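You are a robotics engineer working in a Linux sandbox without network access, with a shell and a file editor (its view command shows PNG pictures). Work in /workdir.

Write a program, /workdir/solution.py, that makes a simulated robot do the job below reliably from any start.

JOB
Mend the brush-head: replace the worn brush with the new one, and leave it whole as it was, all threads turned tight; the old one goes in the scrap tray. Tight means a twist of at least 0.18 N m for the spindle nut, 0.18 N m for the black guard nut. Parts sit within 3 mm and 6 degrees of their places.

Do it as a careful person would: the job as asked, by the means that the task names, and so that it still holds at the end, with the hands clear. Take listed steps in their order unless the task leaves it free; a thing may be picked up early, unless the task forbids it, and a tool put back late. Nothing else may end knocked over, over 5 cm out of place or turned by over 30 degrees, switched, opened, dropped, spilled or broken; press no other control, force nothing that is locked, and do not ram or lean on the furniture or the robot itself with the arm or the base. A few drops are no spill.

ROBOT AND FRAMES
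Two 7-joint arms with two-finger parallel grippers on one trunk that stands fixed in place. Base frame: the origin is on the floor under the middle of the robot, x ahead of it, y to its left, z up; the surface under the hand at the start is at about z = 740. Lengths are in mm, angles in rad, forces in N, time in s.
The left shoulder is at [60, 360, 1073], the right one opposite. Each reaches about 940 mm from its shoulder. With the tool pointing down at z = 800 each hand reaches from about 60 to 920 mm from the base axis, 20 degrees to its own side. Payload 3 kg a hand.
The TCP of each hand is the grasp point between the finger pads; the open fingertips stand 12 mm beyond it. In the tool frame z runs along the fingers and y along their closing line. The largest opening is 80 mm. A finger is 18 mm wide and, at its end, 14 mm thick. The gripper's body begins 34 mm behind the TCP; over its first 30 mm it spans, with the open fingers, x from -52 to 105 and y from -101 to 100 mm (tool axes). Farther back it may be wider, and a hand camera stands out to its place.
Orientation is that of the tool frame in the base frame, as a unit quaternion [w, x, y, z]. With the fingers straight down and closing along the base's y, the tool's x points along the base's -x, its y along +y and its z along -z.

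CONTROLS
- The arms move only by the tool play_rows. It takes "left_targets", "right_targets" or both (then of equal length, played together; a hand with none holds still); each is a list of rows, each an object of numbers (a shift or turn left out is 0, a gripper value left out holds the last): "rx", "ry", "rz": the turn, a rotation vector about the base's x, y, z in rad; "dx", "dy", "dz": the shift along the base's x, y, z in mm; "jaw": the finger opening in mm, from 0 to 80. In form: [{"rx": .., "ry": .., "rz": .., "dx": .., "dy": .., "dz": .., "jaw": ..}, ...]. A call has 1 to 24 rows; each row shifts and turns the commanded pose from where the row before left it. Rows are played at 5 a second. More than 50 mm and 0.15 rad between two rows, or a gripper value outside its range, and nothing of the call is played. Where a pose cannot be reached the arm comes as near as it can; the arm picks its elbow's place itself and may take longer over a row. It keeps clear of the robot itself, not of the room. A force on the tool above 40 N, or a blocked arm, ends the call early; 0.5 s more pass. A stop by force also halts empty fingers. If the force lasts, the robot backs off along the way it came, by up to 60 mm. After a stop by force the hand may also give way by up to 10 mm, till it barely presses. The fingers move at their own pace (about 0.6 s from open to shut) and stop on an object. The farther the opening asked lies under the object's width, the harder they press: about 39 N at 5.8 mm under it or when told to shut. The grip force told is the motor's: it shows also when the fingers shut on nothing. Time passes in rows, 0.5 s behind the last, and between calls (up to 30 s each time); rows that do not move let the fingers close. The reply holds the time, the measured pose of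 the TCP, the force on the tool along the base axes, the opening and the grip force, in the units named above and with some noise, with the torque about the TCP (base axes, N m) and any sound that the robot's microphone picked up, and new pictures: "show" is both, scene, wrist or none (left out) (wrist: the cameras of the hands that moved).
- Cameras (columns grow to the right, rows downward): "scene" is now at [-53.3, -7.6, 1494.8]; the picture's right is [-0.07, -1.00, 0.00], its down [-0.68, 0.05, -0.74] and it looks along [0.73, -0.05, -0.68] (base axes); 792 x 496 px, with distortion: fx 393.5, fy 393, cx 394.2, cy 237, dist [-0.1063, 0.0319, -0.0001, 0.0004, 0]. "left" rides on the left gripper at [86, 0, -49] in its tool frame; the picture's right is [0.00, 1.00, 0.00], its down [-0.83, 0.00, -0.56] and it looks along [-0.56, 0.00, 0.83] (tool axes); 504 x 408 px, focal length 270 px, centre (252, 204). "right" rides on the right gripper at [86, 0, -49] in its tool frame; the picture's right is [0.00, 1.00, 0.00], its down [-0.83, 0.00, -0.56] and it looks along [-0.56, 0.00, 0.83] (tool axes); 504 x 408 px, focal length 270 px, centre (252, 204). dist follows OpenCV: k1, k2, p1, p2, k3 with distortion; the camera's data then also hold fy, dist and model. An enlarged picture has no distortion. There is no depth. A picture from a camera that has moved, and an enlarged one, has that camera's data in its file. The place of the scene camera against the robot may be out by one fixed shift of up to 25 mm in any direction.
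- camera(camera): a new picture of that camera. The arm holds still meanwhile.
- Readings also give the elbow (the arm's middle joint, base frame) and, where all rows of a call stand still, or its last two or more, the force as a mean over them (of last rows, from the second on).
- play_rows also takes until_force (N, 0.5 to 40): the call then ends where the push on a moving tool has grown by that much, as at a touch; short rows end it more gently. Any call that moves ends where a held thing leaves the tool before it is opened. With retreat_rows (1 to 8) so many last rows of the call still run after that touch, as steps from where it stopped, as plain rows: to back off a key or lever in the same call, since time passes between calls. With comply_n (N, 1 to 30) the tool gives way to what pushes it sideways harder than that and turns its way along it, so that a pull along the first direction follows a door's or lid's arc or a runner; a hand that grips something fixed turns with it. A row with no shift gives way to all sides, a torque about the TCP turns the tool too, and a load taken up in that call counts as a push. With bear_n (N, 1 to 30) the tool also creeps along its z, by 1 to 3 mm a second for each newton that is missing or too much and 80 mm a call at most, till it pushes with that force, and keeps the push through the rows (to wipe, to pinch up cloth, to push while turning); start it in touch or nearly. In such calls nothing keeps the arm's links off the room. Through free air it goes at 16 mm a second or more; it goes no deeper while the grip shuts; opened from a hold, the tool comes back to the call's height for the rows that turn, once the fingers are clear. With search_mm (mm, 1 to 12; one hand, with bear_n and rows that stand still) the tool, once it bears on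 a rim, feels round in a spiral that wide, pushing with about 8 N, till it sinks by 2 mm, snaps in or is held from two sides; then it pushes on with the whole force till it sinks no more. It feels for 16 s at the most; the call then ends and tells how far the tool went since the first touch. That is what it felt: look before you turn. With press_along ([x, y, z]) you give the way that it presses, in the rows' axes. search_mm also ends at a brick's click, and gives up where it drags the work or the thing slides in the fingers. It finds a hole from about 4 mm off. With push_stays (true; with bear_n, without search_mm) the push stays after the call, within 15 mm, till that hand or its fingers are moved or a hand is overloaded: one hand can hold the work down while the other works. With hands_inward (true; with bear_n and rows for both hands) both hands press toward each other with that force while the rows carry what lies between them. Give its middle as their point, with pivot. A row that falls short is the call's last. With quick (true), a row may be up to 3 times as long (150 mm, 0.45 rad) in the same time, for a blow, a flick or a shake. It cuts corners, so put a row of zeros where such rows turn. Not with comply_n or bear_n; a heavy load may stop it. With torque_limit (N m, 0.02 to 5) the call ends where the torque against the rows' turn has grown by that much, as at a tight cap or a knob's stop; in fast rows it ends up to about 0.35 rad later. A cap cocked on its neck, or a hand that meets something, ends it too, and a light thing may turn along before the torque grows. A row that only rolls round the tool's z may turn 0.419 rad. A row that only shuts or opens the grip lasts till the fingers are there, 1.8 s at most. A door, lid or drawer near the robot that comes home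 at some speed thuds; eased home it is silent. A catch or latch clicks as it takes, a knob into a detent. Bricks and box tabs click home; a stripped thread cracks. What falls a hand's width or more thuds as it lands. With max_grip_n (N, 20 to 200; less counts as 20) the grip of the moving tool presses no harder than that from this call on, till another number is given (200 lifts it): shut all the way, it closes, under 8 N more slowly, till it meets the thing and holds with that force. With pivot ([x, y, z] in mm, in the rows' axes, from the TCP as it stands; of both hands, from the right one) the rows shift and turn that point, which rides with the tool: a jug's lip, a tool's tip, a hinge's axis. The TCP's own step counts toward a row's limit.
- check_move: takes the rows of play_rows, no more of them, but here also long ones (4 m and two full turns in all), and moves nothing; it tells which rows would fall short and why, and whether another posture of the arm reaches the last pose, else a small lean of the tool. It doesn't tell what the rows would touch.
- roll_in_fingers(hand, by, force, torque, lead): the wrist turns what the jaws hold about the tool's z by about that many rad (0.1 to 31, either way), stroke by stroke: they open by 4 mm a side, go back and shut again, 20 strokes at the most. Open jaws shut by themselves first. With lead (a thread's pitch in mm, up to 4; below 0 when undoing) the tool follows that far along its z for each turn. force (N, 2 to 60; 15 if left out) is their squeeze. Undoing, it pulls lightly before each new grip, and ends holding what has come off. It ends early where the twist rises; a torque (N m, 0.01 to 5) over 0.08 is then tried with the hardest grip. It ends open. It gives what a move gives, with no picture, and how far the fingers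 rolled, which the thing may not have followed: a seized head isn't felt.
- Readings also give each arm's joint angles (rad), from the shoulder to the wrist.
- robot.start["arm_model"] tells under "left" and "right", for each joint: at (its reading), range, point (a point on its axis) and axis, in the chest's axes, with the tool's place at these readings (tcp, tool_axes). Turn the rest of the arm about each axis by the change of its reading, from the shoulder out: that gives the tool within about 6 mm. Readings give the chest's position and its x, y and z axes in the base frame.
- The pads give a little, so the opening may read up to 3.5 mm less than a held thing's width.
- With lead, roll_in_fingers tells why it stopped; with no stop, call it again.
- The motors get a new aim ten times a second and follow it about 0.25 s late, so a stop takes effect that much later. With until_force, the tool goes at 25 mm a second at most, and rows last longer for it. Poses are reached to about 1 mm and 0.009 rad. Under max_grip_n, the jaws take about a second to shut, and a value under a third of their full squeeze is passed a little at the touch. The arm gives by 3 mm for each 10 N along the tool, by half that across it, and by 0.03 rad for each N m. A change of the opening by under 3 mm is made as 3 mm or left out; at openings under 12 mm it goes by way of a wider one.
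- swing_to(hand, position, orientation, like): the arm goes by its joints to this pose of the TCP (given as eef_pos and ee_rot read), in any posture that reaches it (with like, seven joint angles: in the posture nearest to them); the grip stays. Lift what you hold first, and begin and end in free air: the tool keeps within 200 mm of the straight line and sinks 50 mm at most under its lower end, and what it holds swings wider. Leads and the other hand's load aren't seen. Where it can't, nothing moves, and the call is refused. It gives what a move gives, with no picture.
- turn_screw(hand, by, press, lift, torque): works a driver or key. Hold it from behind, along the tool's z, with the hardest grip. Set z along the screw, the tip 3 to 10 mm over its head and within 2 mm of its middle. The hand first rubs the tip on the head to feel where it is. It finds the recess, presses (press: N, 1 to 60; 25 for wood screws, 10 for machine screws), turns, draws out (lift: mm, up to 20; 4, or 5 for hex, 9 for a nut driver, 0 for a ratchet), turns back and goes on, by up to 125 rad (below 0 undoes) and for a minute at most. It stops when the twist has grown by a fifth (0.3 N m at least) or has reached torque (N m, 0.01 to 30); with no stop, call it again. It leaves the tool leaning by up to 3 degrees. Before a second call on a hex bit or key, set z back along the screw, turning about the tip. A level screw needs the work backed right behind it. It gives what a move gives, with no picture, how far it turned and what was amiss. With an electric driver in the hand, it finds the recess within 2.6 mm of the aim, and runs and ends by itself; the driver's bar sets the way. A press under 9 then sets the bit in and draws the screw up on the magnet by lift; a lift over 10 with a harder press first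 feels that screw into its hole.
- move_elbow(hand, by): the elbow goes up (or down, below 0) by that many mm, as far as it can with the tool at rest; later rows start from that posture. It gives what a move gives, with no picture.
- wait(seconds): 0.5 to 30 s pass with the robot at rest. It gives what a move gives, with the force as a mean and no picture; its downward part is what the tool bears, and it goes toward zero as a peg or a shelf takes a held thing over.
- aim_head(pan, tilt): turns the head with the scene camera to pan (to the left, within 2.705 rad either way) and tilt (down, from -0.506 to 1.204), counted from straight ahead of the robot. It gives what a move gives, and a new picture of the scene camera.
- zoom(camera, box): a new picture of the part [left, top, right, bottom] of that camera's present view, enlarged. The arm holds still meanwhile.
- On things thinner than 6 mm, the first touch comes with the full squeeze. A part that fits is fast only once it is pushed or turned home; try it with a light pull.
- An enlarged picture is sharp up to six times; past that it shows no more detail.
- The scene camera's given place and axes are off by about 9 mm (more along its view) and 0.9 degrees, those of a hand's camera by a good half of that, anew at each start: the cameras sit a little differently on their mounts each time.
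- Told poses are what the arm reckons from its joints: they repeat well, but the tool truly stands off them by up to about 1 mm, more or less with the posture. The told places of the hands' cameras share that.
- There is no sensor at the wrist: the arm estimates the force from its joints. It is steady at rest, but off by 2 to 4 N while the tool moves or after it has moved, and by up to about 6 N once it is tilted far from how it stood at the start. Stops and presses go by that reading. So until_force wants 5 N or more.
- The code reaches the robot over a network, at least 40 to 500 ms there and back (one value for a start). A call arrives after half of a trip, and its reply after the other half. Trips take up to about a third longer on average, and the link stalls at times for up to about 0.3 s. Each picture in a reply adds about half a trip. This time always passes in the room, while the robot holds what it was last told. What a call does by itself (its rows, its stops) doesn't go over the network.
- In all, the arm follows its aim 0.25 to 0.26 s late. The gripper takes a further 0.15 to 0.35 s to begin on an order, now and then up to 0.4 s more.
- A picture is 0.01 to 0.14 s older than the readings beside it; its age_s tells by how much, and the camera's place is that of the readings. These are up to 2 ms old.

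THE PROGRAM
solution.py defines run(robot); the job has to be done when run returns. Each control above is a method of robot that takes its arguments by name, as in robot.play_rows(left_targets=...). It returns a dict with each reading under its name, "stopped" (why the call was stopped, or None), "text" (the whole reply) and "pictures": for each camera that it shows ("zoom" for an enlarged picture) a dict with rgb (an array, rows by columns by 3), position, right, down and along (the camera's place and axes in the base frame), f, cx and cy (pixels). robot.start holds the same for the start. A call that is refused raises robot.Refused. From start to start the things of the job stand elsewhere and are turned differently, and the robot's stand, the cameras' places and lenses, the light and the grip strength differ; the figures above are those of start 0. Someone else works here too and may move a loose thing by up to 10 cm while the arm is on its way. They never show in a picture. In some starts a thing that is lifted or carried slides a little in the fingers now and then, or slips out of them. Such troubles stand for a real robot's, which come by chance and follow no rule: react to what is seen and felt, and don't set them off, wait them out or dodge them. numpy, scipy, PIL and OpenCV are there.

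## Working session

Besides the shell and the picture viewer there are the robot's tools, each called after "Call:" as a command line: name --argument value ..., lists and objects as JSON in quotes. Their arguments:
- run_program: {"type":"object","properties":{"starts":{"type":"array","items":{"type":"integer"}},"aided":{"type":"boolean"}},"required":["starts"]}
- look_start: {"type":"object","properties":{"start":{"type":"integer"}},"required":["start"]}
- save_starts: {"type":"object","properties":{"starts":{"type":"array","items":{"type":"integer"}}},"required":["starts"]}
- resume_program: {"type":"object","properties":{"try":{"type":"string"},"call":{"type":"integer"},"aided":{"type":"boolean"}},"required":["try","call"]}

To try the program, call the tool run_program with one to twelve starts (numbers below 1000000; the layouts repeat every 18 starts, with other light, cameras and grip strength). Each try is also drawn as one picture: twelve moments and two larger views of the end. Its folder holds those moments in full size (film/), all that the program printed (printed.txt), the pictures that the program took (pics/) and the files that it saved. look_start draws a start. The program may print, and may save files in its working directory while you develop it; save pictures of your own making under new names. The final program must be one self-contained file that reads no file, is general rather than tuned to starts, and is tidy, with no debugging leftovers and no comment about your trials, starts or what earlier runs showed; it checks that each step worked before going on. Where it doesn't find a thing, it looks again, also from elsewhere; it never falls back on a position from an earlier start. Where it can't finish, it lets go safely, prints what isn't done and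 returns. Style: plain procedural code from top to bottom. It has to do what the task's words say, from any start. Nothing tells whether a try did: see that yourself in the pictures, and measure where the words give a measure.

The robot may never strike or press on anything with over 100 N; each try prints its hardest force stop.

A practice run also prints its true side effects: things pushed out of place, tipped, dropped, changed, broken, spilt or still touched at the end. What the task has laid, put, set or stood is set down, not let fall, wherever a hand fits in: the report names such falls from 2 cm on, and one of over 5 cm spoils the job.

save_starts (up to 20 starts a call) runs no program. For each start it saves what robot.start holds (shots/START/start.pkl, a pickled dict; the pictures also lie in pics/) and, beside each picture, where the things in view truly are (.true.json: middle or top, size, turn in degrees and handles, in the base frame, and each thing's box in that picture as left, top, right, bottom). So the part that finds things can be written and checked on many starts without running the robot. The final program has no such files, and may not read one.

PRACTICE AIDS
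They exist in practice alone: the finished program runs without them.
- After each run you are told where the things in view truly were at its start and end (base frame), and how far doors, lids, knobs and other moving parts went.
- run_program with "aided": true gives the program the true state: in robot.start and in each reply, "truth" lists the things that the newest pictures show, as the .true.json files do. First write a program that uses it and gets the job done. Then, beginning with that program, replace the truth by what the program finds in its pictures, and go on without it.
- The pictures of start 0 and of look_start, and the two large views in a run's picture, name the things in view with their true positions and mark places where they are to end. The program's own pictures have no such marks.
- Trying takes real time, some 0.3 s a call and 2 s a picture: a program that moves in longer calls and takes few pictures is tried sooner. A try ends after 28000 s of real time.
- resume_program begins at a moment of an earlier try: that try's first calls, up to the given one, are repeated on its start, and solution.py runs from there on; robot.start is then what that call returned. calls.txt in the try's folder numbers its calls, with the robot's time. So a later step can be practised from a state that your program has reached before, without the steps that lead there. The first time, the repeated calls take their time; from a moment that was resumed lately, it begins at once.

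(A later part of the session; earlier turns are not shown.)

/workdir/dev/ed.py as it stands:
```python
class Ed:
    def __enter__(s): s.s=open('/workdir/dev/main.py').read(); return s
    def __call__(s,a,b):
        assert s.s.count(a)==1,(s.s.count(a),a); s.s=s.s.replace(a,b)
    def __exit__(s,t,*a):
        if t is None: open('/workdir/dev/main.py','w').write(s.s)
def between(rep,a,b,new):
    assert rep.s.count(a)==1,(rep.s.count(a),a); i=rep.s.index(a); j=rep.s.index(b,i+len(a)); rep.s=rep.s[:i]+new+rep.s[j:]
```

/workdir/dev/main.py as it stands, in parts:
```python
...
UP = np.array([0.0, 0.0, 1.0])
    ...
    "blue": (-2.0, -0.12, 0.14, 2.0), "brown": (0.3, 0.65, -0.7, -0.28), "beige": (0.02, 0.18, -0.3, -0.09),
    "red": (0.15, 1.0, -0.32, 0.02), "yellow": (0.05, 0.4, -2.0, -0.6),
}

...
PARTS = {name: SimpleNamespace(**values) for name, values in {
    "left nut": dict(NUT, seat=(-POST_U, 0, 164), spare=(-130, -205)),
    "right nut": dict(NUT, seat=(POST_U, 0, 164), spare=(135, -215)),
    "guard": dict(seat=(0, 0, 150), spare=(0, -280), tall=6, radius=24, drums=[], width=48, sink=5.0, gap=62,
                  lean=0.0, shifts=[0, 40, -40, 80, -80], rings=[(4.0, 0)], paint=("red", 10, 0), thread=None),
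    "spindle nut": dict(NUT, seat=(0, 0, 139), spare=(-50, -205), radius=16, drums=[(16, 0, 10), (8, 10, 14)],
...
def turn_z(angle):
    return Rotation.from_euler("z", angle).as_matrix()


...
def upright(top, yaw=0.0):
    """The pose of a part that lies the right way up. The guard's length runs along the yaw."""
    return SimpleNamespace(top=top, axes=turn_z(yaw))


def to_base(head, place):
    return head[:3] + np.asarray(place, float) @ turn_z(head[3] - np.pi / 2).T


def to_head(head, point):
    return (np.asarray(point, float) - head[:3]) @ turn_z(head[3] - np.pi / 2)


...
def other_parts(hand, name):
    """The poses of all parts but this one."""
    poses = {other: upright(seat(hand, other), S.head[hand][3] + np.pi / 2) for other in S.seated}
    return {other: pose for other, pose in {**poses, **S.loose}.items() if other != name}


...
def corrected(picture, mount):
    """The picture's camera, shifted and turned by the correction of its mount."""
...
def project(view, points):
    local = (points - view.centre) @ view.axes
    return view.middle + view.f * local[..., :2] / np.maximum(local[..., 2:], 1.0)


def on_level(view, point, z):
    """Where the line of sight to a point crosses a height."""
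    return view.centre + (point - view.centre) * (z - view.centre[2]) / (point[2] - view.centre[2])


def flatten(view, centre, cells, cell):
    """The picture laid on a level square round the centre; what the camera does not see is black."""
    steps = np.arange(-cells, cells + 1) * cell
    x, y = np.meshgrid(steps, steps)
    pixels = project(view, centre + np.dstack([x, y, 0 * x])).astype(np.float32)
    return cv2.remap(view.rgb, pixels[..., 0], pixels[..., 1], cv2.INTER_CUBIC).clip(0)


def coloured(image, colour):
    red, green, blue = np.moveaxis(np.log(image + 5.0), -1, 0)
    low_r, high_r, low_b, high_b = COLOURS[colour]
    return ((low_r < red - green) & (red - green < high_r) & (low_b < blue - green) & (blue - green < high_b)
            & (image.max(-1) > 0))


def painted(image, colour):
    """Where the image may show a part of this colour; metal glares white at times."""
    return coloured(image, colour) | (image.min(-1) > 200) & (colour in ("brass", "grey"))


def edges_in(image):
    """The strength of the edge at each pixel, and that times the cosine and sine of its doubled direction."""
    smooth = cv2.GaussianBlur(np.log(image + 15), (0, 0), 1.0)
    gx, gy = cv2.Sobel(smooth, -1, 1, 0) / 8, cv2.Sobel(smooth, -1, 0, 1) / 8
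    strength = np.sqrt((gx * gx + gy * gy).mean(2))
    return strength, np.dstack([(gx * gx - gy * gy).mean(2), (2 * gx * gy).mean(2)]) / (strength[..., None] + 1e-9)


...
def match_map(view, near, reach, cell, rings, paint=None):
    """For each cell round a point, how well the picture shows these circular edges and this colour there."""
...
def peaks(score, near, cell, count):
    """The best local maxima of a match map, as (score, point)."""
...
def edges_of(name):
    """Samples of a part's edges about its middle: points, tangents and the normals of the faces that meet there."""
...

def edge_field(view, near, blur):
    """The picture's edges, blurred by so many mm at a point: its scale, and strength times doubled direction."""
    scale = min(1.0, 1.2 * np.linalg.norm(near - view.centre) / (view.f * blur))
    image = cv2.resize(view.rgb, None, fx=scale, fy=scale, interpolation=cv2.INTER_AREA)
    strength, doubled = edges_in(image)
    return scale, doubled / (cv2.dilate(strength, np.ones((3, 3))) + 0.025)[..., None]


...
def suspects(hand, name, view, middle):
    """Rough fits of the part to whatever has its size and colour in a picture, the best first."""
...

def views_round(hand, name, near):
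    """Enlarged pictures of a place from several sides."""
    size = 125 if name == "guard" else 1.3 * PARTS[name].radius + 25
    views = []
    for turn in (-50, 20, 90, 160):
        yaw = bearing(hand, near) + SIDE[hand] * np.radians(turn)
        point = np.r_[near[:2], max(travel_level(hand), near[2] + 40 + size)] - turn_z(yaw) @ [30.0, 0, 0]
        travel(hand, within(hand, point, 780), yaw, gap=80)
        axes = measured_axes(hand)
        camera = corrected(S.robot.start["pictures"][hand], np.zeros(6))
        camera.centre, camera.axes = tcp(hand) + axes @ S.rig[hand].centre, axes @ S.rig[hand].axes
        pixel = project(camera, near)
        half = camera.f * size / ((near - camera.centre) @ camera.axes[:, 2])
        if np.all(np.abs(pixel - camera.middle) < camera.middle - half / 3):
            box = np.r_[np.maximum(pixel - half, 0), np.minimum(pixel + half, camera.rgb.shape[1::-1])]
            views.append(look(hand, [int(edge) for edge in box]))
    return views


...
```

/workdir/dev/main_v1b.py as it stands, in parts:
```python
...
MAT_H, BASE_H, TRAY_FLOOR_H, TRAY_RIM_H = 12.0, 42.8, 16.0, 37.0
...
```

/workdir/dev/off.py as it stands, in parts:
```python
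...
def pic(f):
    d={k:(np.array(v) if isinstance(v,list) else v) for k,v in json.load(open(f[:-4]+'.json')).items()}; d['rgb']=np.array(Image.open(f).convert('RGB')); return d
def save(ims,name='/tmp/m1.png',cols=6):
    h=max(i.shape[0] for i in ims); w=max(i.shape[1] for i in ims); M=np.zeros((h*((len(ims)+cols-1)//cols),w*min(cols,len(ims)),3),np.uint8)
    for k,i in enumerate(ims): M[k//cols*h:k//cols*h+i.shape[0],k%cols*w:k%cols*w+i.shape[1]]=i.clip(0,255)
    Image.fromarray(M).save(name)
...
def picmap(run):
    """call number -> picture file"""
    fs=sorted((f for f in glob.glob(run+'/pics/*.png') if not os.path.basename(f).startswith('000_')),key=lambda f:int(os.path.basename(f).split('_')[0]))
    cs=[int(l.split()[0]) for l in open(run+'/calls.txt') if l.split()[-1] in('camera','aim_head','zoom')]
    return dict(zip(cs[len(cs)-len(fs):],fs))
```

```bash
cd /workdir/dev; cat > dr.py <<'E'
from off import *
from main import *
S=m.S; m.dbg=lambda *a:None
def records():
    for run in sorted(glob.glob('/workdir/runs/017_*')):
        if not os.path.exists(run+'/drops.json'): continue
        pm=picmap(run)
        for r in json.load(open(run+'/drops.json')):
            r['run']=run[-3:]; r['files']=[pm[c] for c in r['calls']]; yield r
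def load(r):
    S.head={h:np.array(v) for h,v in r['head'].items()}; S.mount={h:np.array(v) for h,v in r['mount'].items()}
    S.seated={k:0 for k in r['seated']}; S.loose={k:upright(np.array(v),r['direction'].get(k,0)) for k,v in r['loose'].items()}; S.tray=np.array(r['tray']); S.failed=[]; S.held=None
    V=[]
    for f,h in zip(r['files'],r['hands']):
        if 'scene' in f: V.append(None); continue
        p=pic(f); p['rgb']=p['rgb'].astype(np.float32); V.append(m.corrected(p,S.mount[h]))
    return V
def draw(view, name, middle, turn, N=200):
    pts=edges_of(name)[0]@turn.T+middle; c=project(view,middle); px=project(view,pts)
    R=int(np.abs(px-c).max()*1.25)+4; im=cv2.resize(cv2.getRectSubPix(view.rgb,(2*R,2*R),tuple(map(float,c))),(N,N),interpolation=cv2.INTER_CUBIC)
    im=(255*(im.clip(0,255)/255)**.7).astype(np.uint8)
    for q in (px-c)*N/2/R+(N-1)/2: cv2.circle(im,tuple(int(round(x)) for x in q),0,(0,255,255),1+(N>250))
    return im
E
cat > t2.py <<'E'
from dr import *
import time
for i,r in enumerate(records()):
    if i%2!=int(sys.argv[1]): continue
    V=load(r); c=np.array(r['truth']['centre'],float); name=r['name']; hand=r['hands'][1]; v=V[1]
    mid=on_level(v,v.centre+v.axes[:,2],752)
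    t=time.time(); f=suspects(hand,name,v,mid)
    print(i,r['run'],name[:9],'tilt',r['truth']['tilt'],to_head(S.head[hand],c).round(),'cam',to_head(S.head[hand],v.centre).round(),[(round(float(x.score),2),round(float(np.linalg.norm((x.middle-c)[:2]))),round(float(x.middle[2]-c[2]))) for x in f],round(time.time()-t,1),flush=True)
E
export OMP_NUM_THREADS=1 OPENBLAS_NUM_THREADS=1; (python t2.py 0 > /tmp/a0.txt 2>&1 &  python t2.py 1 > /tmp/a1.txt 2>&1; wait); cat /tmp/a0.txt /tmp/a1.txt | sort -n
```

```text
0 119 left nut tilt 0 [-28. -19.  69.] cam [  18. -117.  271.] [(0.75, 149, 6), (0.63, 66, -40), (0.56, 67, -62), (0.53, 51, -12), (0.53, 176, 28), (0.52, 46, 26)] 5.7
1 119 flange tilt 11 [  27. -114.   29.] cam [ -39. -193.  263.] [(0.63, 254, 13), (0.6, 274, -2), (0.58, 1, -4), (0.56, 224, 122), (0.55, 168, 104), (0.55, 224, -28), (0.46, 156, 35)] 5.6
2 119 green bru tilt 11 [  -4. -105.   46.] cam [  33. -208.  271.] [(0.66, 5, 11)] 1.3
3 119 worn brus tilt 166 [101. -84.  36.] cam [  27. -155.  262.] [(0.47, 1, -3)] 2.9
4 120 left nut tilt 90 [-86. -72.  26.] cam [ -38. -173.  270.] [(0.71, 69, 102), (0.69, 40, 133), (0.63, 139, 99), (0.62, 199, -12), (0.61, 218, 35), (0.6, 274, -8), (0.59, 6, -11), (0.58, 197, -24)] 5.7
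5 120 guard tilt 180 [  -9. -132.   20.] cam [  24. -240.  269.] [(0.7, 159, 132), (0.51, 196, 126), (0.48, 290, 5), (0.44, 205, 59), (0.4, 162, 90)] 4.7
6 120 spindle n tilt 0 [ -29. -120.   34.] cam [   8. -226.  271.] [(0.76, 13, -22)] 0.6
7 120 flange tilt 0 [  23. -104.   32.] cam [  56. -211.  270.] [(0.72, 261, 7), (0.7, 3, -7), (0.66, 195, 2), (0.65, 206, 102), (0.65, 206, 69), (0.54, 160, 21), (0.52, 141, 107), (0.39, 240, -20)] 5.3
8 120 green bru tilt 179 [ -11. -108.   44.] cam [  26. -213.  269.] [(0.75, 5, 7)] 1.3
9 120 worn brus tilt 176 [ 120. -109.   25.] cam [  38. -193.  263.] [(0.53, 48, -15)] 1.2
10 122 guard tilt 12 [ -1. -83.  24.] cam [ -40. -181.  259.] [(0.66, 3, -7), (0.64, 43, -25), (0.61, 18, -18), (0.6, 138, 107), (0.57, 4, -3), (0.48, 19, 22), (0.41, 88, 82), (0.39, 44, 72)] 4.8
11 122 spindle n tilt 180 [-50. -92.  25.] cam [  -1. -186.  270.] [(0.62, 2, 3), (0.61, 9, -19)] 1.4
12 122 flange tilt 13 [ 21. -96.  29.] cam [ -18. -194.  258.] [(0.71, 271, 17), (0.65, 250, -37), (0.63, 3, -6), (0.56, 139, 32), (0.42, 113, 70)] 5.4
13 122 green bru tilt 180 [ -19. -173.   15.] cam [ -45. -273.  259.] [(0.74, 3, 8)] 0.6
14 122 worn brus tilt 0 [-1.  1. 60.] cam [-46. -92. 259.] [] 2.5
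15 123 guard tilt 7 [  25. -166.   17.] cam [  82. -259.  271.] [(0.61, 2, -7), (0.58, 0, -4)] 4.7
16 123 spindle n tilt 90 [ 88. -69.  27.] cam [  37. -172.  272.] [(0.69, 233, 19), (0.65, 156, 3), (0.6, 244, -20), (0.58, 6, -27)] 3.1
17 123 flange tilt 17 [  35. -152.   28.] cam [  93. -246.  271.] [(0.67, 188, 106), (0.64, 301, -24), (0.6, 214, 51), (0.6, 276, 17), (0.6, 4, -12), (0.57, 310, -12), (0.57, 191, 78), (0.57, 215, 30)] 5.6
18 123 green bru tilt 21 [  6. -93.  40.] cam [  72. -182.  270.] [(0.59, 4, 9)] 1.2
19 123 spacer tilt 166 [  75. -139.   29.] cam [  34. -246.  273.] [(0.73, 5, -9)] 0.3
20 123 worn brus tilt 178 [ 26. -78.  43.] cam [  91. -168.  270.] [(0.63, 266, 10), (0.61, 287, -30), (0.59, 267, -32), (0.51, 1, -2), (0.5, 1, -4)] 5.8
21 123 new brush tilt 180 [-73. 116.  26.] cam [  3.  17. 269.] [(0.72, 4, 7), (0.7, 5, 10), (0.62, 18, 28)] 1.8
22 124 guard tilt 17 [  -6. -162.   14.] cam [ -34. -269.  271.] [(0.61, 279, 124), (0.6, 157, 119), (0.55, 305, 26), (0.54, 70, 62), (0.54, 7, 9)] 5.0
23 124 flange tilt 180 [  45. -117.   17.] cam [   5. -220.  271.] [(0.84, 3, -6), (0.6, 255, -11), (0.55, 173, 39)] 5.6
24 124 green bru tilt 178 [   8. -101.   27.] cam [ -29. -204.  272.] [(0.68, 1, 0)] 0.6
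25 124 spacer tilt 90 [ 64. -86.  25.] cam [  19. -186.  273.] [(0.73, 19, -32), (0.64, 2, 18)] 0.6
26 124 new brush tilt 180 [-39. 121.  26.] cam [-59. -24. 272.] [(0.74, 6, 8), (0.73, 6, 9)] 1.2
27 125 left nut tilt 90 [-203. -375.   12.] cam [-145. -472.  271.] [(0.64, 314, 7), (0.61, 6, 14), (0.53, 391, 63), (0.5, 449, 88)] 4.7
28 125 right nut tilt 90 [ 161. -219.   16.] cam [ 114. -308.  265.] [(0.78, 221, -6), (0.77, 183, -10), (0.68, 274, 105), (0.68, 251, 9), (0.65, 187, 141), (0.58, 3, -12), (0.57, 294, 10), (0.42, 304, 133)] 5.7
29 125 guard tilt 180 [  4. -99.  22.] cam [ -33. -193.  265.] [(0.67, 15, -18), (0.66, 21, -9), (0.59, 50, 27), (0.59, 209, 115), (0.47, 36, 80), (0.44, 189, -3), (0.44, 186, 115)] 4.7
30 125 spindle n tilt 90 [ -4. -62.  30.] cam [ -45. -155.  265.] [(0.77, 279, 21), (0.7, 303, -27), (0.68, 224, -5), (0.65, 260, -23), (0.63, 6, 33), (0.63, 123, 119)] 3.6
31 125 flange tilt 19 [  31. -159.   17.] cam [  -3. -254.  264.] [(0.78, 205, -22), (0.76, 333, 25), (0.61, 146, 132), (0.55, 2, -1), (0.55, 215, 46), (0.53, 208, 99), (0.52, 261, -2)] 5.4
32 125 green bru tilt 0 [  -9. -117.   43.] cam [ -43. -212.  264.] [(0.64, 3, 5)] 0.6
33 125 spacer tilt 90 [  82. -183.   16.] cam [  41. -276.  265.] [] 0.3
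34 125 worn brus tilt 11 [129. -87.  37.] cam [  75. -173.  264.] [(0.66, 144, 83), (0.65, 267, 3), (0.48, 101, 118)] 3.0
35 126 left nut tilt 90 [ -94. -197.   12.] cam [ -42. -291.  262.] [(0.71, 274, 52), (0.62, 197, 109), (0.56, 267, 61), (0.56, 2, -3), (0.54, 233, 93)] 5.5
36 126 right nut tilt 0 [ 78.  -1. 202.] cam [ 16. -94. 268.] [(0.71, 197, -170), (0.64, 120, -32), (0.64, 139, -81), (0.62, 169, -133), (0.6, 110, -50), (0.54, 164, -193), (0.49, 149, -184), (0.49, 124, -92)] 5.3
37 127 right nut tilt 90 [ -43. -189.   13.] cam [ -20. -299.  267.] [(0.76, 232, -6), (0.69, 174, 106), (0.65, 258, 42), (0.65, 132, 140), (0.61, 268, 22), (0.58, 3, -6), (0.55, 143, 141), (0.52, 234, 54), (0.52, 222, -10)] 5.6
38 127 guard tilt 180 [ -52. -102.   19.] cam [ -18. -209.  266.] [(0.62, 43, -2), (0.55, 220, 123), (0.5, 191, 17), (0.4, 110, 37)] 4.8
39 127 spindle n tilt 180 [-25. -96.  33.] cam [   6. -202.  266.] [(0.59, 9, -15), (0.57, 91, -27)] 1.4
40 127 flange tilt 169 [  64. -102.   20.] cam [ -22. -165.  261.] [(0.82, 3, 2), (0.8, 4, -10), (0.78, 301, -18), (0.56, 145, 118), (0.53, 113, 107), (0.49, 245, -20), (0.48, 228, 1), (0.45, 159, 29), (0.43, 134, 77)] 5.2
41 127 green bru tilt 11 [   7. -107.   49.] cam [ -72. -176.  261.] [(0.65, 5, 7)] 0.6
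42 127 spacer tilt 44 [ 62. -70.  26.] cam [ -20. -133.  262.] [] 0.6
43 128 guard tilt 12 [ -1. -84.  24.] cam [  38. -174.  263.] [(0.67, 2, -2), (0.59, 22, -19), (0.53, 181, 5), (0.52, 12, 15), (0.51, 113, 129), (0.5, 268, 10), (0.49, 216, 28), (0.43, 211, 77), (0.43, 126, 135), (0.39, 123, 86)] 4.5
44 128 spindle n tilt 168 [-19. -93.  29.] cam [  21. -182.  263.] [(0.8, 5, -12)] 0.5
45 128 flange tilt 14 [  38. -171.   11.] cam [   2. -274.  266.] [(0.77, 207, -13), (0.66, 192, 115), (0.66, 182, 36), (0.63, 6, -13), (0.63, 287, 6), (0.55, 136, 32), (0.53, 250, 63), (0.53, 229, 75), (0.5, 188, 126), (0.49, 259, 114)] 5.5
46 128 green bru tilt 16 [  33. -119.   38.] cam [  -8. -221.  267.] [(0.58, 3, 8)] 0.6
47 128 spacer tilt 12 [ 64. -72.  32.] cam [  13. -171.  266.] [(0.74, 9, -14), (0.72, 3, -3)] 0.6
48 128 worn brus tilt 7 [150. -67.  31.] cam [  85. -157.  267.] [(0.61, 101, -1), (0.6, 242, 9), (0.59, 135, 79)] 5.0
49 128 new brush tilt 180 [-119.   87.   26.] cam [-55.  13. 262.] [(0.72, 1, 5)] 0.6
50 130 left nut tilt 148 [-102.  -67.   24.] cam [-142. -169.  264.] [(0.73, 350, -17), (0.66, 174, -2), (0.66, 130, 63), (0.63, 220, 31), (0.63, 126, 115), (0.61, 0, -3), (0.57, 186, 20), (0.49, 197, -22)] 5.5
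51 130 spindle n tilt 0 [  -6. -104.   32.] cam [ -53. -203.  263.] [(0.68, 14, -22), (0.65, 89, 121), (0.48, 163, 117)] 2.6
52 130 green bru tilt 0 [   8. -113.   39.] cam [ -39. -211.  264.] [(0.66, 4, 9)] 0.6
53 130 spacer tilt 0 [ 18. -23.  67.] cam [ -37. -116.  263.] [(0.7, 16, -22), (0.69, 17, -25), (0.63, 5, 8)] 0.9
54 130 worn brus tilt 180 [ 43. -35.  55.] cam [ -16. -128.  264.] [(0.47, 2, -3), (0.44, 8, -11)] 1.8
55 130 new brush tilt 180 [-71. 123.  25.] cam [-114.    8.  265.] [(0.72, 4, 9)] 0.6
```

```bash
cd /workdir/dev; cat coarse.py; cat > t3.py <<'E'
from dr import *
ims=[]
for i,r in enumerate(records()):
    if i not in (0,4,5,16,20,28,34,48,33,42,14,38): continue
    V=load(r); c=np.array(r['truth']['centre'],float); name=r['name']; hand=r['hands'][1]; v=V[1]
    mid=on_level(v,v.centre+v.axes[:,2],752)
    f=suspects(hand,name,v,mid)
    im=v.rgb.astype(np.uint8).copy()
    cv2.circle(im,tuple(project(v,c).astype(int).tolist()),20,(0,255,0))
    for k,x in enumerate(f): cv2.putText(im,str(k),tuple((project(v,x.middle)+[-4,4]).astype(int).tolist()),0,.5,(255,0,255),2)
    cv2.putText(im,f"{i} {name}",(2,14),0,.5,(0,255,255)); ims.append(im)
save(ims,cols=4)
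E
python t3.py
```

```text
from dr import *
from main import *
def candidates(view,name,near,reach):
    part=PARTS[name]; cell=part.radius/6
    colour=part.paint[0]
    return peaks(match_map(view,near,reach,cell,[(part.radius*.97,0)],(colour,part.radius*(0.75 if 'brush' in name else .5),0)),near,cell,12)
for i,r in enumerate(records()):
    V=load(r); c=np.array(r['truth']['centre'],float); name=r['name']; out=[]
    for v in V:
        if v is None: continue
        px=project(v,c)
        if (np.abs(px-v.middle)>v.middle).any(): out.append('  out   '); continue
        z=S.head['right'][2]+12+PARTS[name].tall*.7
        near=on_level(v,v.centre+v.axes@[0,-.25,1],z)
        cs=[(s,p) for s,p in candidates(v,name,near,240) if to_head(S.head['right'],p)[1]<200]
        t=on_level(v,c,z); tol=90 if name=='guard' else PARTS[name].radius*.6
        k=[j for j,(s,p) in enumerate(cs) if np.linalg.norm(p-t)<tol]
        out.append(f'{k[0]}:{cs[k[0]][0]:.2f}/{max([s for j,(s,p) in enumerate(cs) if j not in k]+[0]):.2f}' if k else '  --       ')
    print(i,name[:7],r['truth']['tilt'],*out)
```

View /tmp/m1.png

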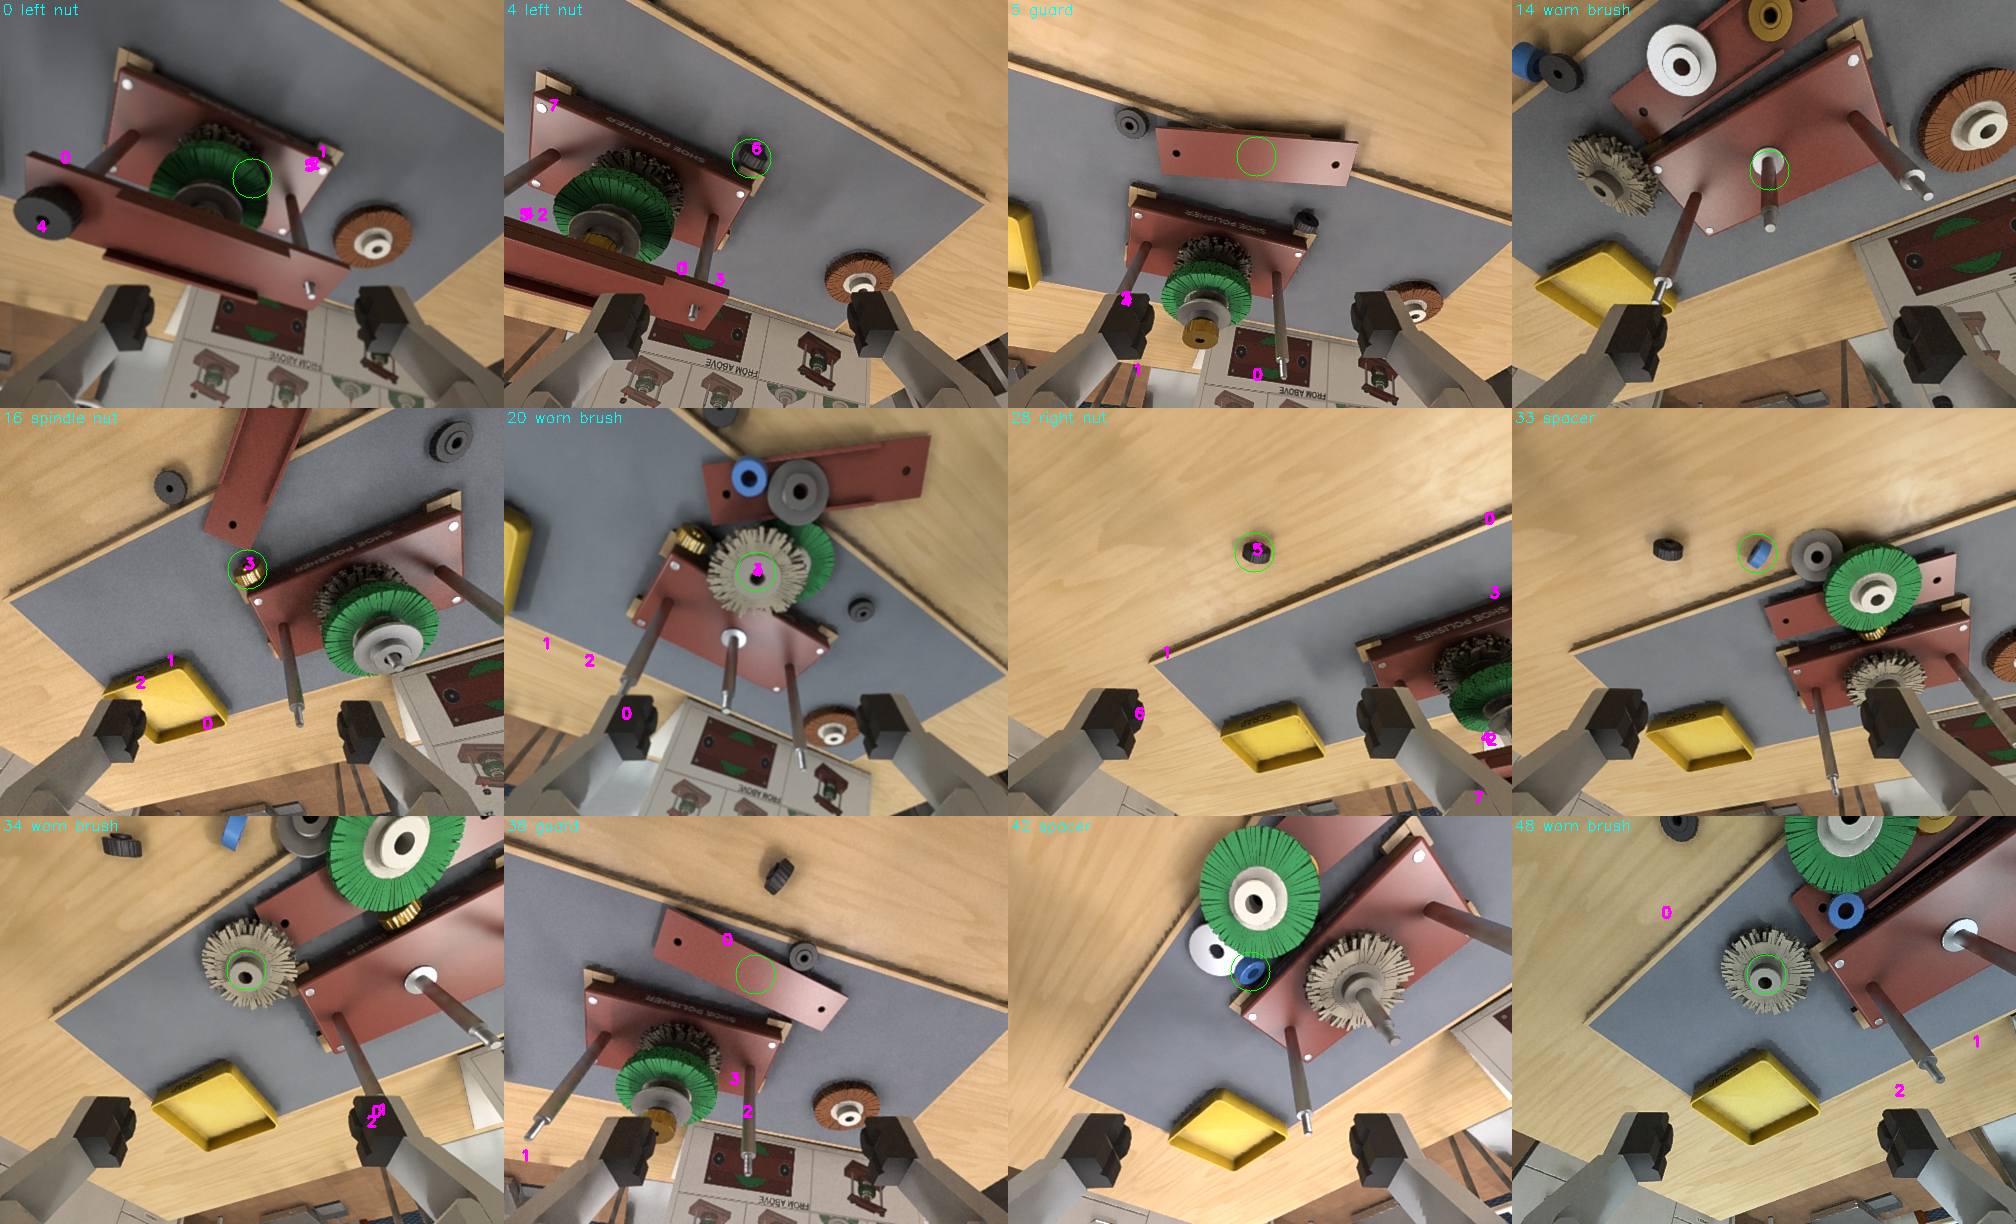

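```bash
cd /workdir/dev; cat >> dr.py <<'E'
_T={}
def tinted(r):
    """views with the colour cast taken out; tint from all views of that run and hand"""
    if r['run'] not in _T:
        acc={'left':[],'right':[]}
        for q in records():
            if q['run']!=r['run']: continue
            for v,h in zip(load(q),q['hands']):
                if v is None: continue
                s=flatten(v,to_base(S.head[h],(0,-70,MAT_H)),50,5.0)[np.r_[0:22,79:101],44:57]; s=s[s.min(-1)>0]; acc[h].append(s/s[:,1:2])
        _T[r['run']]={h:np.median(np.vstack(a),0) for h,a in acc.items() if a}
    V=load(r)
    for v,h in zip(V,r['hands']):
        if v is not None: v.rgb=(v.rgb/_T[r['run']][h]).astype(np.float32)
    return V
E
cat > t4.py <<'E'
from dr import *
for i,r in sorted(enumerate(records()),key=lambda x:x[1]['name']):
    name=r['name']
    if name not in('left nut','right nut','flange','worn brush','spindle nut'): continue
    V=tinted(r); c=np.array(r['truth']['centre'],float); out=[]
    for v in V[1:]:
        rad={'flange':19,'worn brush':28}.get(name,6.5)
        ring=np.array([turn_z(a)@[rad,0,2] for a in np.arange(24)*np.pi/12])
        px=project(v,c+ring).astype(np.float32); col=cv2.remap(v.rgb,px[None],None,cv2.INTER_LINEAR)[0]; l=np.log(col+5)
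        s=flatten(v,to_base(S.head['right'],(0,-70,MAT_H)),50,5.0)[np.r_[0:22,79:101],44:57]; s=s[s.min(-1)>0]
        out.append(f"{np.median(col[:,1]):3.0f}/{np.median(s[:,1]):3.0f} {np.median(l[:,0]-l[:,1]):+.2f} {np.median(l[:,2]-l[:,1]):+.2f} |")
    l=np.log(s+5)
    print(i,r['run'],name[:7],int(r['truth']['tilt']),*out,(l[:,0]-l[:,2]).std().round(3))
E
python t4.py 2>&1 | grep -v Warn
```

```text
  return _methods._mean(a, axis=axis, dtype=dtype,
  ret = ret.dtype.type(ret / rcount)
  ret = _var(a, axis=axis, dtype=dtype, out=out, ddof=ddof,
  arrmean = um.true_divide(arrmean, div, out=arrmean,
  ret = ret.dtype.type(ret / rcount)
1 119 flange 11 148/111 +0.03 -0.04 | 155/ 99 +0.03 -0.04 |  74/ 96 +0.06 -0.08 |  74/109 +0.06 -0.09 | 0.17
7 120 flange 0 189/118 +0.02 -0.04 | 255/111 -0.02 -0.02 |  97/103 +0.04 -0.06 | 102/116 +0.04 -0.06 | 0.132
12 122 flange 13 128/124 +0.03 -0.05 | 207/116 +0.02 -0.03 | 206/ 96 +0.00 -0.01 | 187/123 +0.02 -0.04 | 0.011
17 123 flange 17 122/124 +0.04 -0.05 | 133/124 +0.05 -0.06 |  84/117 +0.06 -0.07 |  89/132 +0.06 -0.09 | 0.007
23 124 flange 180 178/115 +0.02 -0.03 | 255/125 -0.03 +0.05 | 113/109 +0.05 -0.07 |  93/108 +0.05 -0.07 | 0.008
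31 125 flange 19 119/141 +0.05 -0.07 | 117/149 +0.06 -0.08 | 102/138 +0.08 -0.11 |  94/136 +0.10 -0.13 | 0.008
40 127 flange 169 253/123 +0.02 -0.06 | 218/129 +0.03 -0.05 | 147/127 +0.04 -0.06 | 115/127 +0.05 -0.07 | 0.22
45 128 flange 14 154/140 +0.04 -0.05 | 123/136 +0.05 -0.07 |  91/135 +0.06 -0.09 |  80/120 +0.06 -0.08 | 0.011
0 119 left nu 0  47/ 92 -0.75 -0.61 |  38/ 96 -0.64 -0.67 |  46/ 64 +0.67 -0.23 |  48/ 54 +0.57 -0.21 | 0.368
4 120 left nu 90  59/114 +0.04 -0.04 |  46/103 +0.04 -0.04 |  38/104 +0.05 -0.04 |  73/132 +0.62 -0.19 | 0.298
27 125 left nu 90  54/153 +0.08 -0.08 |  80/160 +0.05 -0.06 |  69/nan +0.08 -0.09 |  57/nan +0.10 -0.11 | nan
35 126 left nu 90  54/141 +0.11 -0.13 |  52/153 +0.12 -0.11 |  76/153 +0.07 -0.08 |  59/145 +0.06 -0.06 | 0.007
50 130 left nu 148  47/133 +0.06 -0.04 |  42/138 +0.05 -0.04 |  60/135 +0.47 -0.12 |  43/104 +0.06 -0.04 | 0.391
28 125 right n 90  51/133 +0.07 -0.05 |  60/130 +0.09 -0.09 |  53/138 +0.07 -0.08 |  62/136 +0.09 -0.07 | 0.006
36 126 right n 0 221/141 +0.18 -0.32 |  44/127 +0.57 -0.17 | 167/ 71 +0.21 -0.36 | 184/124 +0.21 -0.35 | 0.354
37 127 right n 90  45/128 +0.08 -0.10 |  57/128 +0.10 -0.10 |  53/117 +0.06 -0.07 |  60/149 +0.06 -0.06 | 0.01
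6 120 spindle 0 188/120 +0.20 -0.72 | 251/115 -0.00 -0.37 |  69/105 +0.29 -0.83 |  76/121 +0.28 -0.83 | 0.074
11 122 spindle 180 156/125 +0.11 -0.72 | 136/114 +0.22 -0.69 |  80/130 +0.29 -0.77 |  80/123 +0.29 -0.76 | 0.007
16 123 spindle 90  58/128 +0.26 -0.70 | 100/131 +0.22 -0.54 |  83/127 +0.28 -0.74 |  88/147 +0.30 -0.82 | 0.011
30 125 spindle 90 104/133 +0.26 -0.47 | 120/134 +0.20 -0.53 | 119/119 -0.48 -0.59 | 118/128 -0.66 -0.63 | 0.085
39 127 spindle 180 163/138 +0.23 -0.84 | 175/120 +0.14 -0.63 |  80/113 +0.29 -0.79 |  89/132 +0.28 -0.76 | 0.141
44 128 spindle 168 106/118 +0.26 -0.72 |  82/111 +0.30 -0.82 |  67/110 +0.29 -0.80 |  77/118 +0.29 -0.82 | 0.01
51 130 spindle 0 173/152 +0.23 -0.76 | 254/142 +0.01 -0.03 | 104/148 +0.30 -0.82 |  78/139 +0.30 -0.84 | 0.012
3 119 worn br 166 115/ 95 +0.09 -0.19 | 125/110 +0.09 -0.19 | 110/ 97 +0.09 -0.19 | 120/104 +0.09 -0.19 | 0.183
9 120 worn br 176 137/112 +0.08 -0.18 | 141/117 +0.08 -0.18 | 150/122 +0.08 -0.18 | 140/114 +0.08 -0.18 | 0.166
14 122 worn br 0  72/105 +0.50 -0.15 | 129/ 98 +0.21 -0.08 |  62/ 96 +0.61 -0.20 |  55/ 95 +0.65 -0.21 | 0.152
20 123 worn br 178 134/119 +0.09 -0.19 | 129/119 +0.10 -0.19 | 137/121 +0.09 -0.19 | 137/118 +0.10 -0.19 | 0.009
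34 125 worn br 11 146/136 +0.09 -0.18 | 148/136 +0.09 -0.18 | 139/111 +0.09 -0.18 | 151/135 +0.09 -0.18 | 0.086
48 128 worn br 7 133/119 +0.10 -0.19 | 158/146 +0.10 -0.19 | 150/ 88 +0.10 -0.19 | 145/130 +0.10 -0.18 | 0.129
54 130 worn br 180 153/144 +0.09 -0.17 | 157/136 +0.09 -0.18 | 154/123 +0.09 -0.17 | 161/131 +0.09 -0.17 | 0.051
```

```bash
cd /workdir/dev; cat > /tmp/e1.py <<'E'
from ed import *
with Ed() as rep:
    rep('''    "red": (0.15, 1.0, -0.32, 0.02), "yellow": (0.05, 0.4, -2.0, -0.6),
''','''    "red": (0.15, 1.0, -0.32, 0.02), "yellow": (0.05, 0.4, -2.0, -0.6), "mat": (-0.05, 0.02, -0.025, 0.05),
''')
    between(rep,'def edge_field(','def views_round(','''def evidence(view, name, near, blur):
    """A picture blurred by so many mm at a point: its scale, and per pixel the edge there and the part's colour."""
    scale = min(1.0, 1.2 * np.linalg.norm(near - view.centre) / (view.f * blur))
    image = cv2.resize(view.rgb, None, fx=scale, fy=scale, interpolation=cv2.INTER_AREA)
    strength, doubled = edges_in(image)
    colour = painted(image, PARTS[name].paint[0]) & ~(coloured(image, "mat") & (image.min(-1) < 180))
    return scale, np.dstack([doubled / (cv2.dilate(strength, np.ones((3, 3))) + 0.025)[..., None], colour])


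def agreement(name, edges, views, fields, middles, turns):
    """For each of many poses: the length of the part's visible edges, and what share of them and of its colour shows."""
    points, tangents, faces, flanks = edges
    body = 0.72 * points[np.hypot(*points[:, :2].T) > 0.9 * PARTS[name].radius]
    shown = total = colour = 0.0
    for view, (scale, field) in zip(views, fields):
        def sample(local):
            pixels = ((view.middle + view.f * local[..., :2] / local[..., 2:] + 0.5) * scale - 0.5).astype(np.float32)
            return np.moveaxis(cv2.remap(field, pixels, None, cv2.INTER_LINEAR), -1, 0)

        eye = np.einsum("nij,ni->nj", turns, view.centre - middles).astype(np.float32)[:, None]
        rays = eye - points
        visible = np.maximum((rays * faces).sum(2), (rays * flanks).sum(2)) > 0
        for radius, *ends in PARTS[name].drums:
            a, b = [np.maximum(0, (PARTS[name].tall / 2 - depth - points[:, 2]) / rays[..., 2]) for depth in ends]
            nearest = -(rays * points)[..., :2].sum(2) / (rays[..., :2] ** 2).sum(2)
            nearest = np.clip(nearest, np.minimum(a, b), np.maximum(a, b))[..., None]
            visible &= (a == b) | (np.linalg.norm((points + nearest * rays)[..., :2], axis=2) > radius - 0.5)
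        to_camera = (turns.transpose(0, 2, 1) @ view.axes).astype(np.float32)
        local, along = -rays @ to_camera, tangents @ to_camera
        x, y = np.moveaxis(along[..., :2] - local[..., :2] / local[..., 2:] * along[..., 2:], -1, 0)
        cosine, sine, _ = sample(local)
        length = np.hypot(x, y) + 1e-6
        shown = shown + (visible * np.maximum((y * y - x * x) * cosine - 2 * x * y * sine, 0) / length).sum(1)
        total = total + (visible * length).sum(1)
        colour = colour + sample((body - eye) @ to_camera)[2].mean(1) / len(views)
    return total, shown / total, colour


def fit_pose(name, views, near):
    """The pose near a point that best explains the pictures, by a random search from coarse to fine."""
    part, edges, random = PARTS[name], edges_of(name), np.random.default_rng(0)
    blurs = np.geomspace(max(2.5, edges[0, :, 0].max() / 9), 0.4, 7)
    fields = [[evidence(view, name, near, blur) for view in views] for blur in blurs]
    fits, count = [], 2000
    for tilt in (0, np.pi, np.pi / 2)[:3 if part.radius < 20 else 2]:
        turns = Rotation.from_euler("ZX", np.c_[random.uniform(-np.pi, np.pi, count), np.full(count, tilt)])
        turns = (Rotation.from_rotvec(random.normal(0, 0.15, (count, 3))) * turns).as_matrix()
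        middles = near + random.normal(0, [3 + part.radius / 5, 3 + part.radius / 5, 12], (count, 3))
        middles += turns[:, :, 0] * random.normal(0, 45, (count, 1)) * (name == "guard")
        for level in np.repeat(range(len(blurs)), 2):
            length, score, colour = agreement(name, edges, views, fields[level], middles, turns)
            merits = length * (score * np.minimum(1, 0.4 + 0.8 * colour) - 0.25)
            kept = np.repeat(np.argsort(-merits)[:25], 12)
            best = SimpleNamespace(merit=merits[kept[0]], score=score[kept[0]], colour=colour[kept[0]],
                                   middle=middles[kept[0]], axes=turns[kept[0]])
            steps = blurs[level] * random.normal(0, 1, (2, 300, 3)) * np.tile(np.linspace(0, 1, 12), 25)[:, None]
            middles = middles[kept] + steps[0]
            turns = Rotation.from_rotvec(steps[1] * 1.3 / min(part.radius, 35)).as_matrix() @ turns[kept]
        fits.append(best)
    S.fits = [(round(float(f.merit)), round(float(np.degrees(np.arccos(f.axes[2, 2]))))) for f in fits]  #D
    return max(fits, key=lambda fit: fit.merit)


def is_plausible(hand, name, fit):
    """Tells whether a fit is good enough and lies on the bench, where no other part is."""
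    for other, pose in other_parts(hand, name).items():
        x, y, z = (fit.middle - pose.top) @ pose.axes
        if np.hypot(x, y) < 12 and -PARTS[other].tall < z < 0:
            return False
    u, v, h = to_head(S.head[hand], fit.middle)
    return fit.score > 0.36 and fit.colour > 0.35 and h > -3 and (v < 180 or u > 40)


def suspects(hand, name, view, middle):
    """Places at which a picture shows something of the part's size and colour, the likeliest first."""
    part, head = PARTS[name], S.head[hand]
    cell, rings, paint = part.radius / 6, [(0.97 * part.radius, 0)], (*part.paint[:2], 0)
    known = [project(view, pose.top - UP * PARTS[other].tall / 2) for other, pose in other_parts(hand, name).items()]
    levels = [(np.r_[middle[:2], head[2] + MAT_H + 0.7 * part.tall], 240)]
    levels += [(to_base(head, (0, 0, height)), 110) for height in (70, 115, 160)]
    found = [(score, point) for near, reach in levels
             for score, point in peaks(match_map(view, near, reach, cell, rings, paint), near, cell, 12)
             if score > 0.1]
    return sorted(found, key=lambda x: -x[0])


''')
E
python /tmp/e1.py 2>&1 || PYTHONPATH=. python /tmp/e1.py
cat > t3.py <<'E'
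from dr import *
ims=[]
for i,r in enumerate(records()):
    if i not in (0,4,5,16,20,28,34,48,33,42,17,38,1,50,30,22): continue
    V=tinted(r); c=np.array(r['truth']['centre'],float); name=r['name']; hand=r['hands'][1]; v=V[1]
    mid=on_level(v,v.centre+v.axes[:,2],752)
    f=suspects(hand,name,v,mid)[:8]
    im=v.rgb.clip(0,255).astype(np.uint8).copy()
    cv2.circle(im,tuple(project(v,c).astype(int).tolist()),20,(0,255,0))
    for k,(s,x) in enumerate(f): cv2.putText(im,str(int(s*100)),tuple((project(v,x)+[-8,4]).astype(int).tolist()),0,.45,(255,0,255),1)
    cv2.putText(im,f"{i} {name}",(2,14),0,.5,(0,255,255)); ims.append(im)
save(ims,cols=4)
E
python t3.py
```

```text
Traceback (most recent call last):
  File "/tmp/e1.py", line 1, in <module>
    from ed import *
ModuleNotFoundError: No module named 'ed'
```

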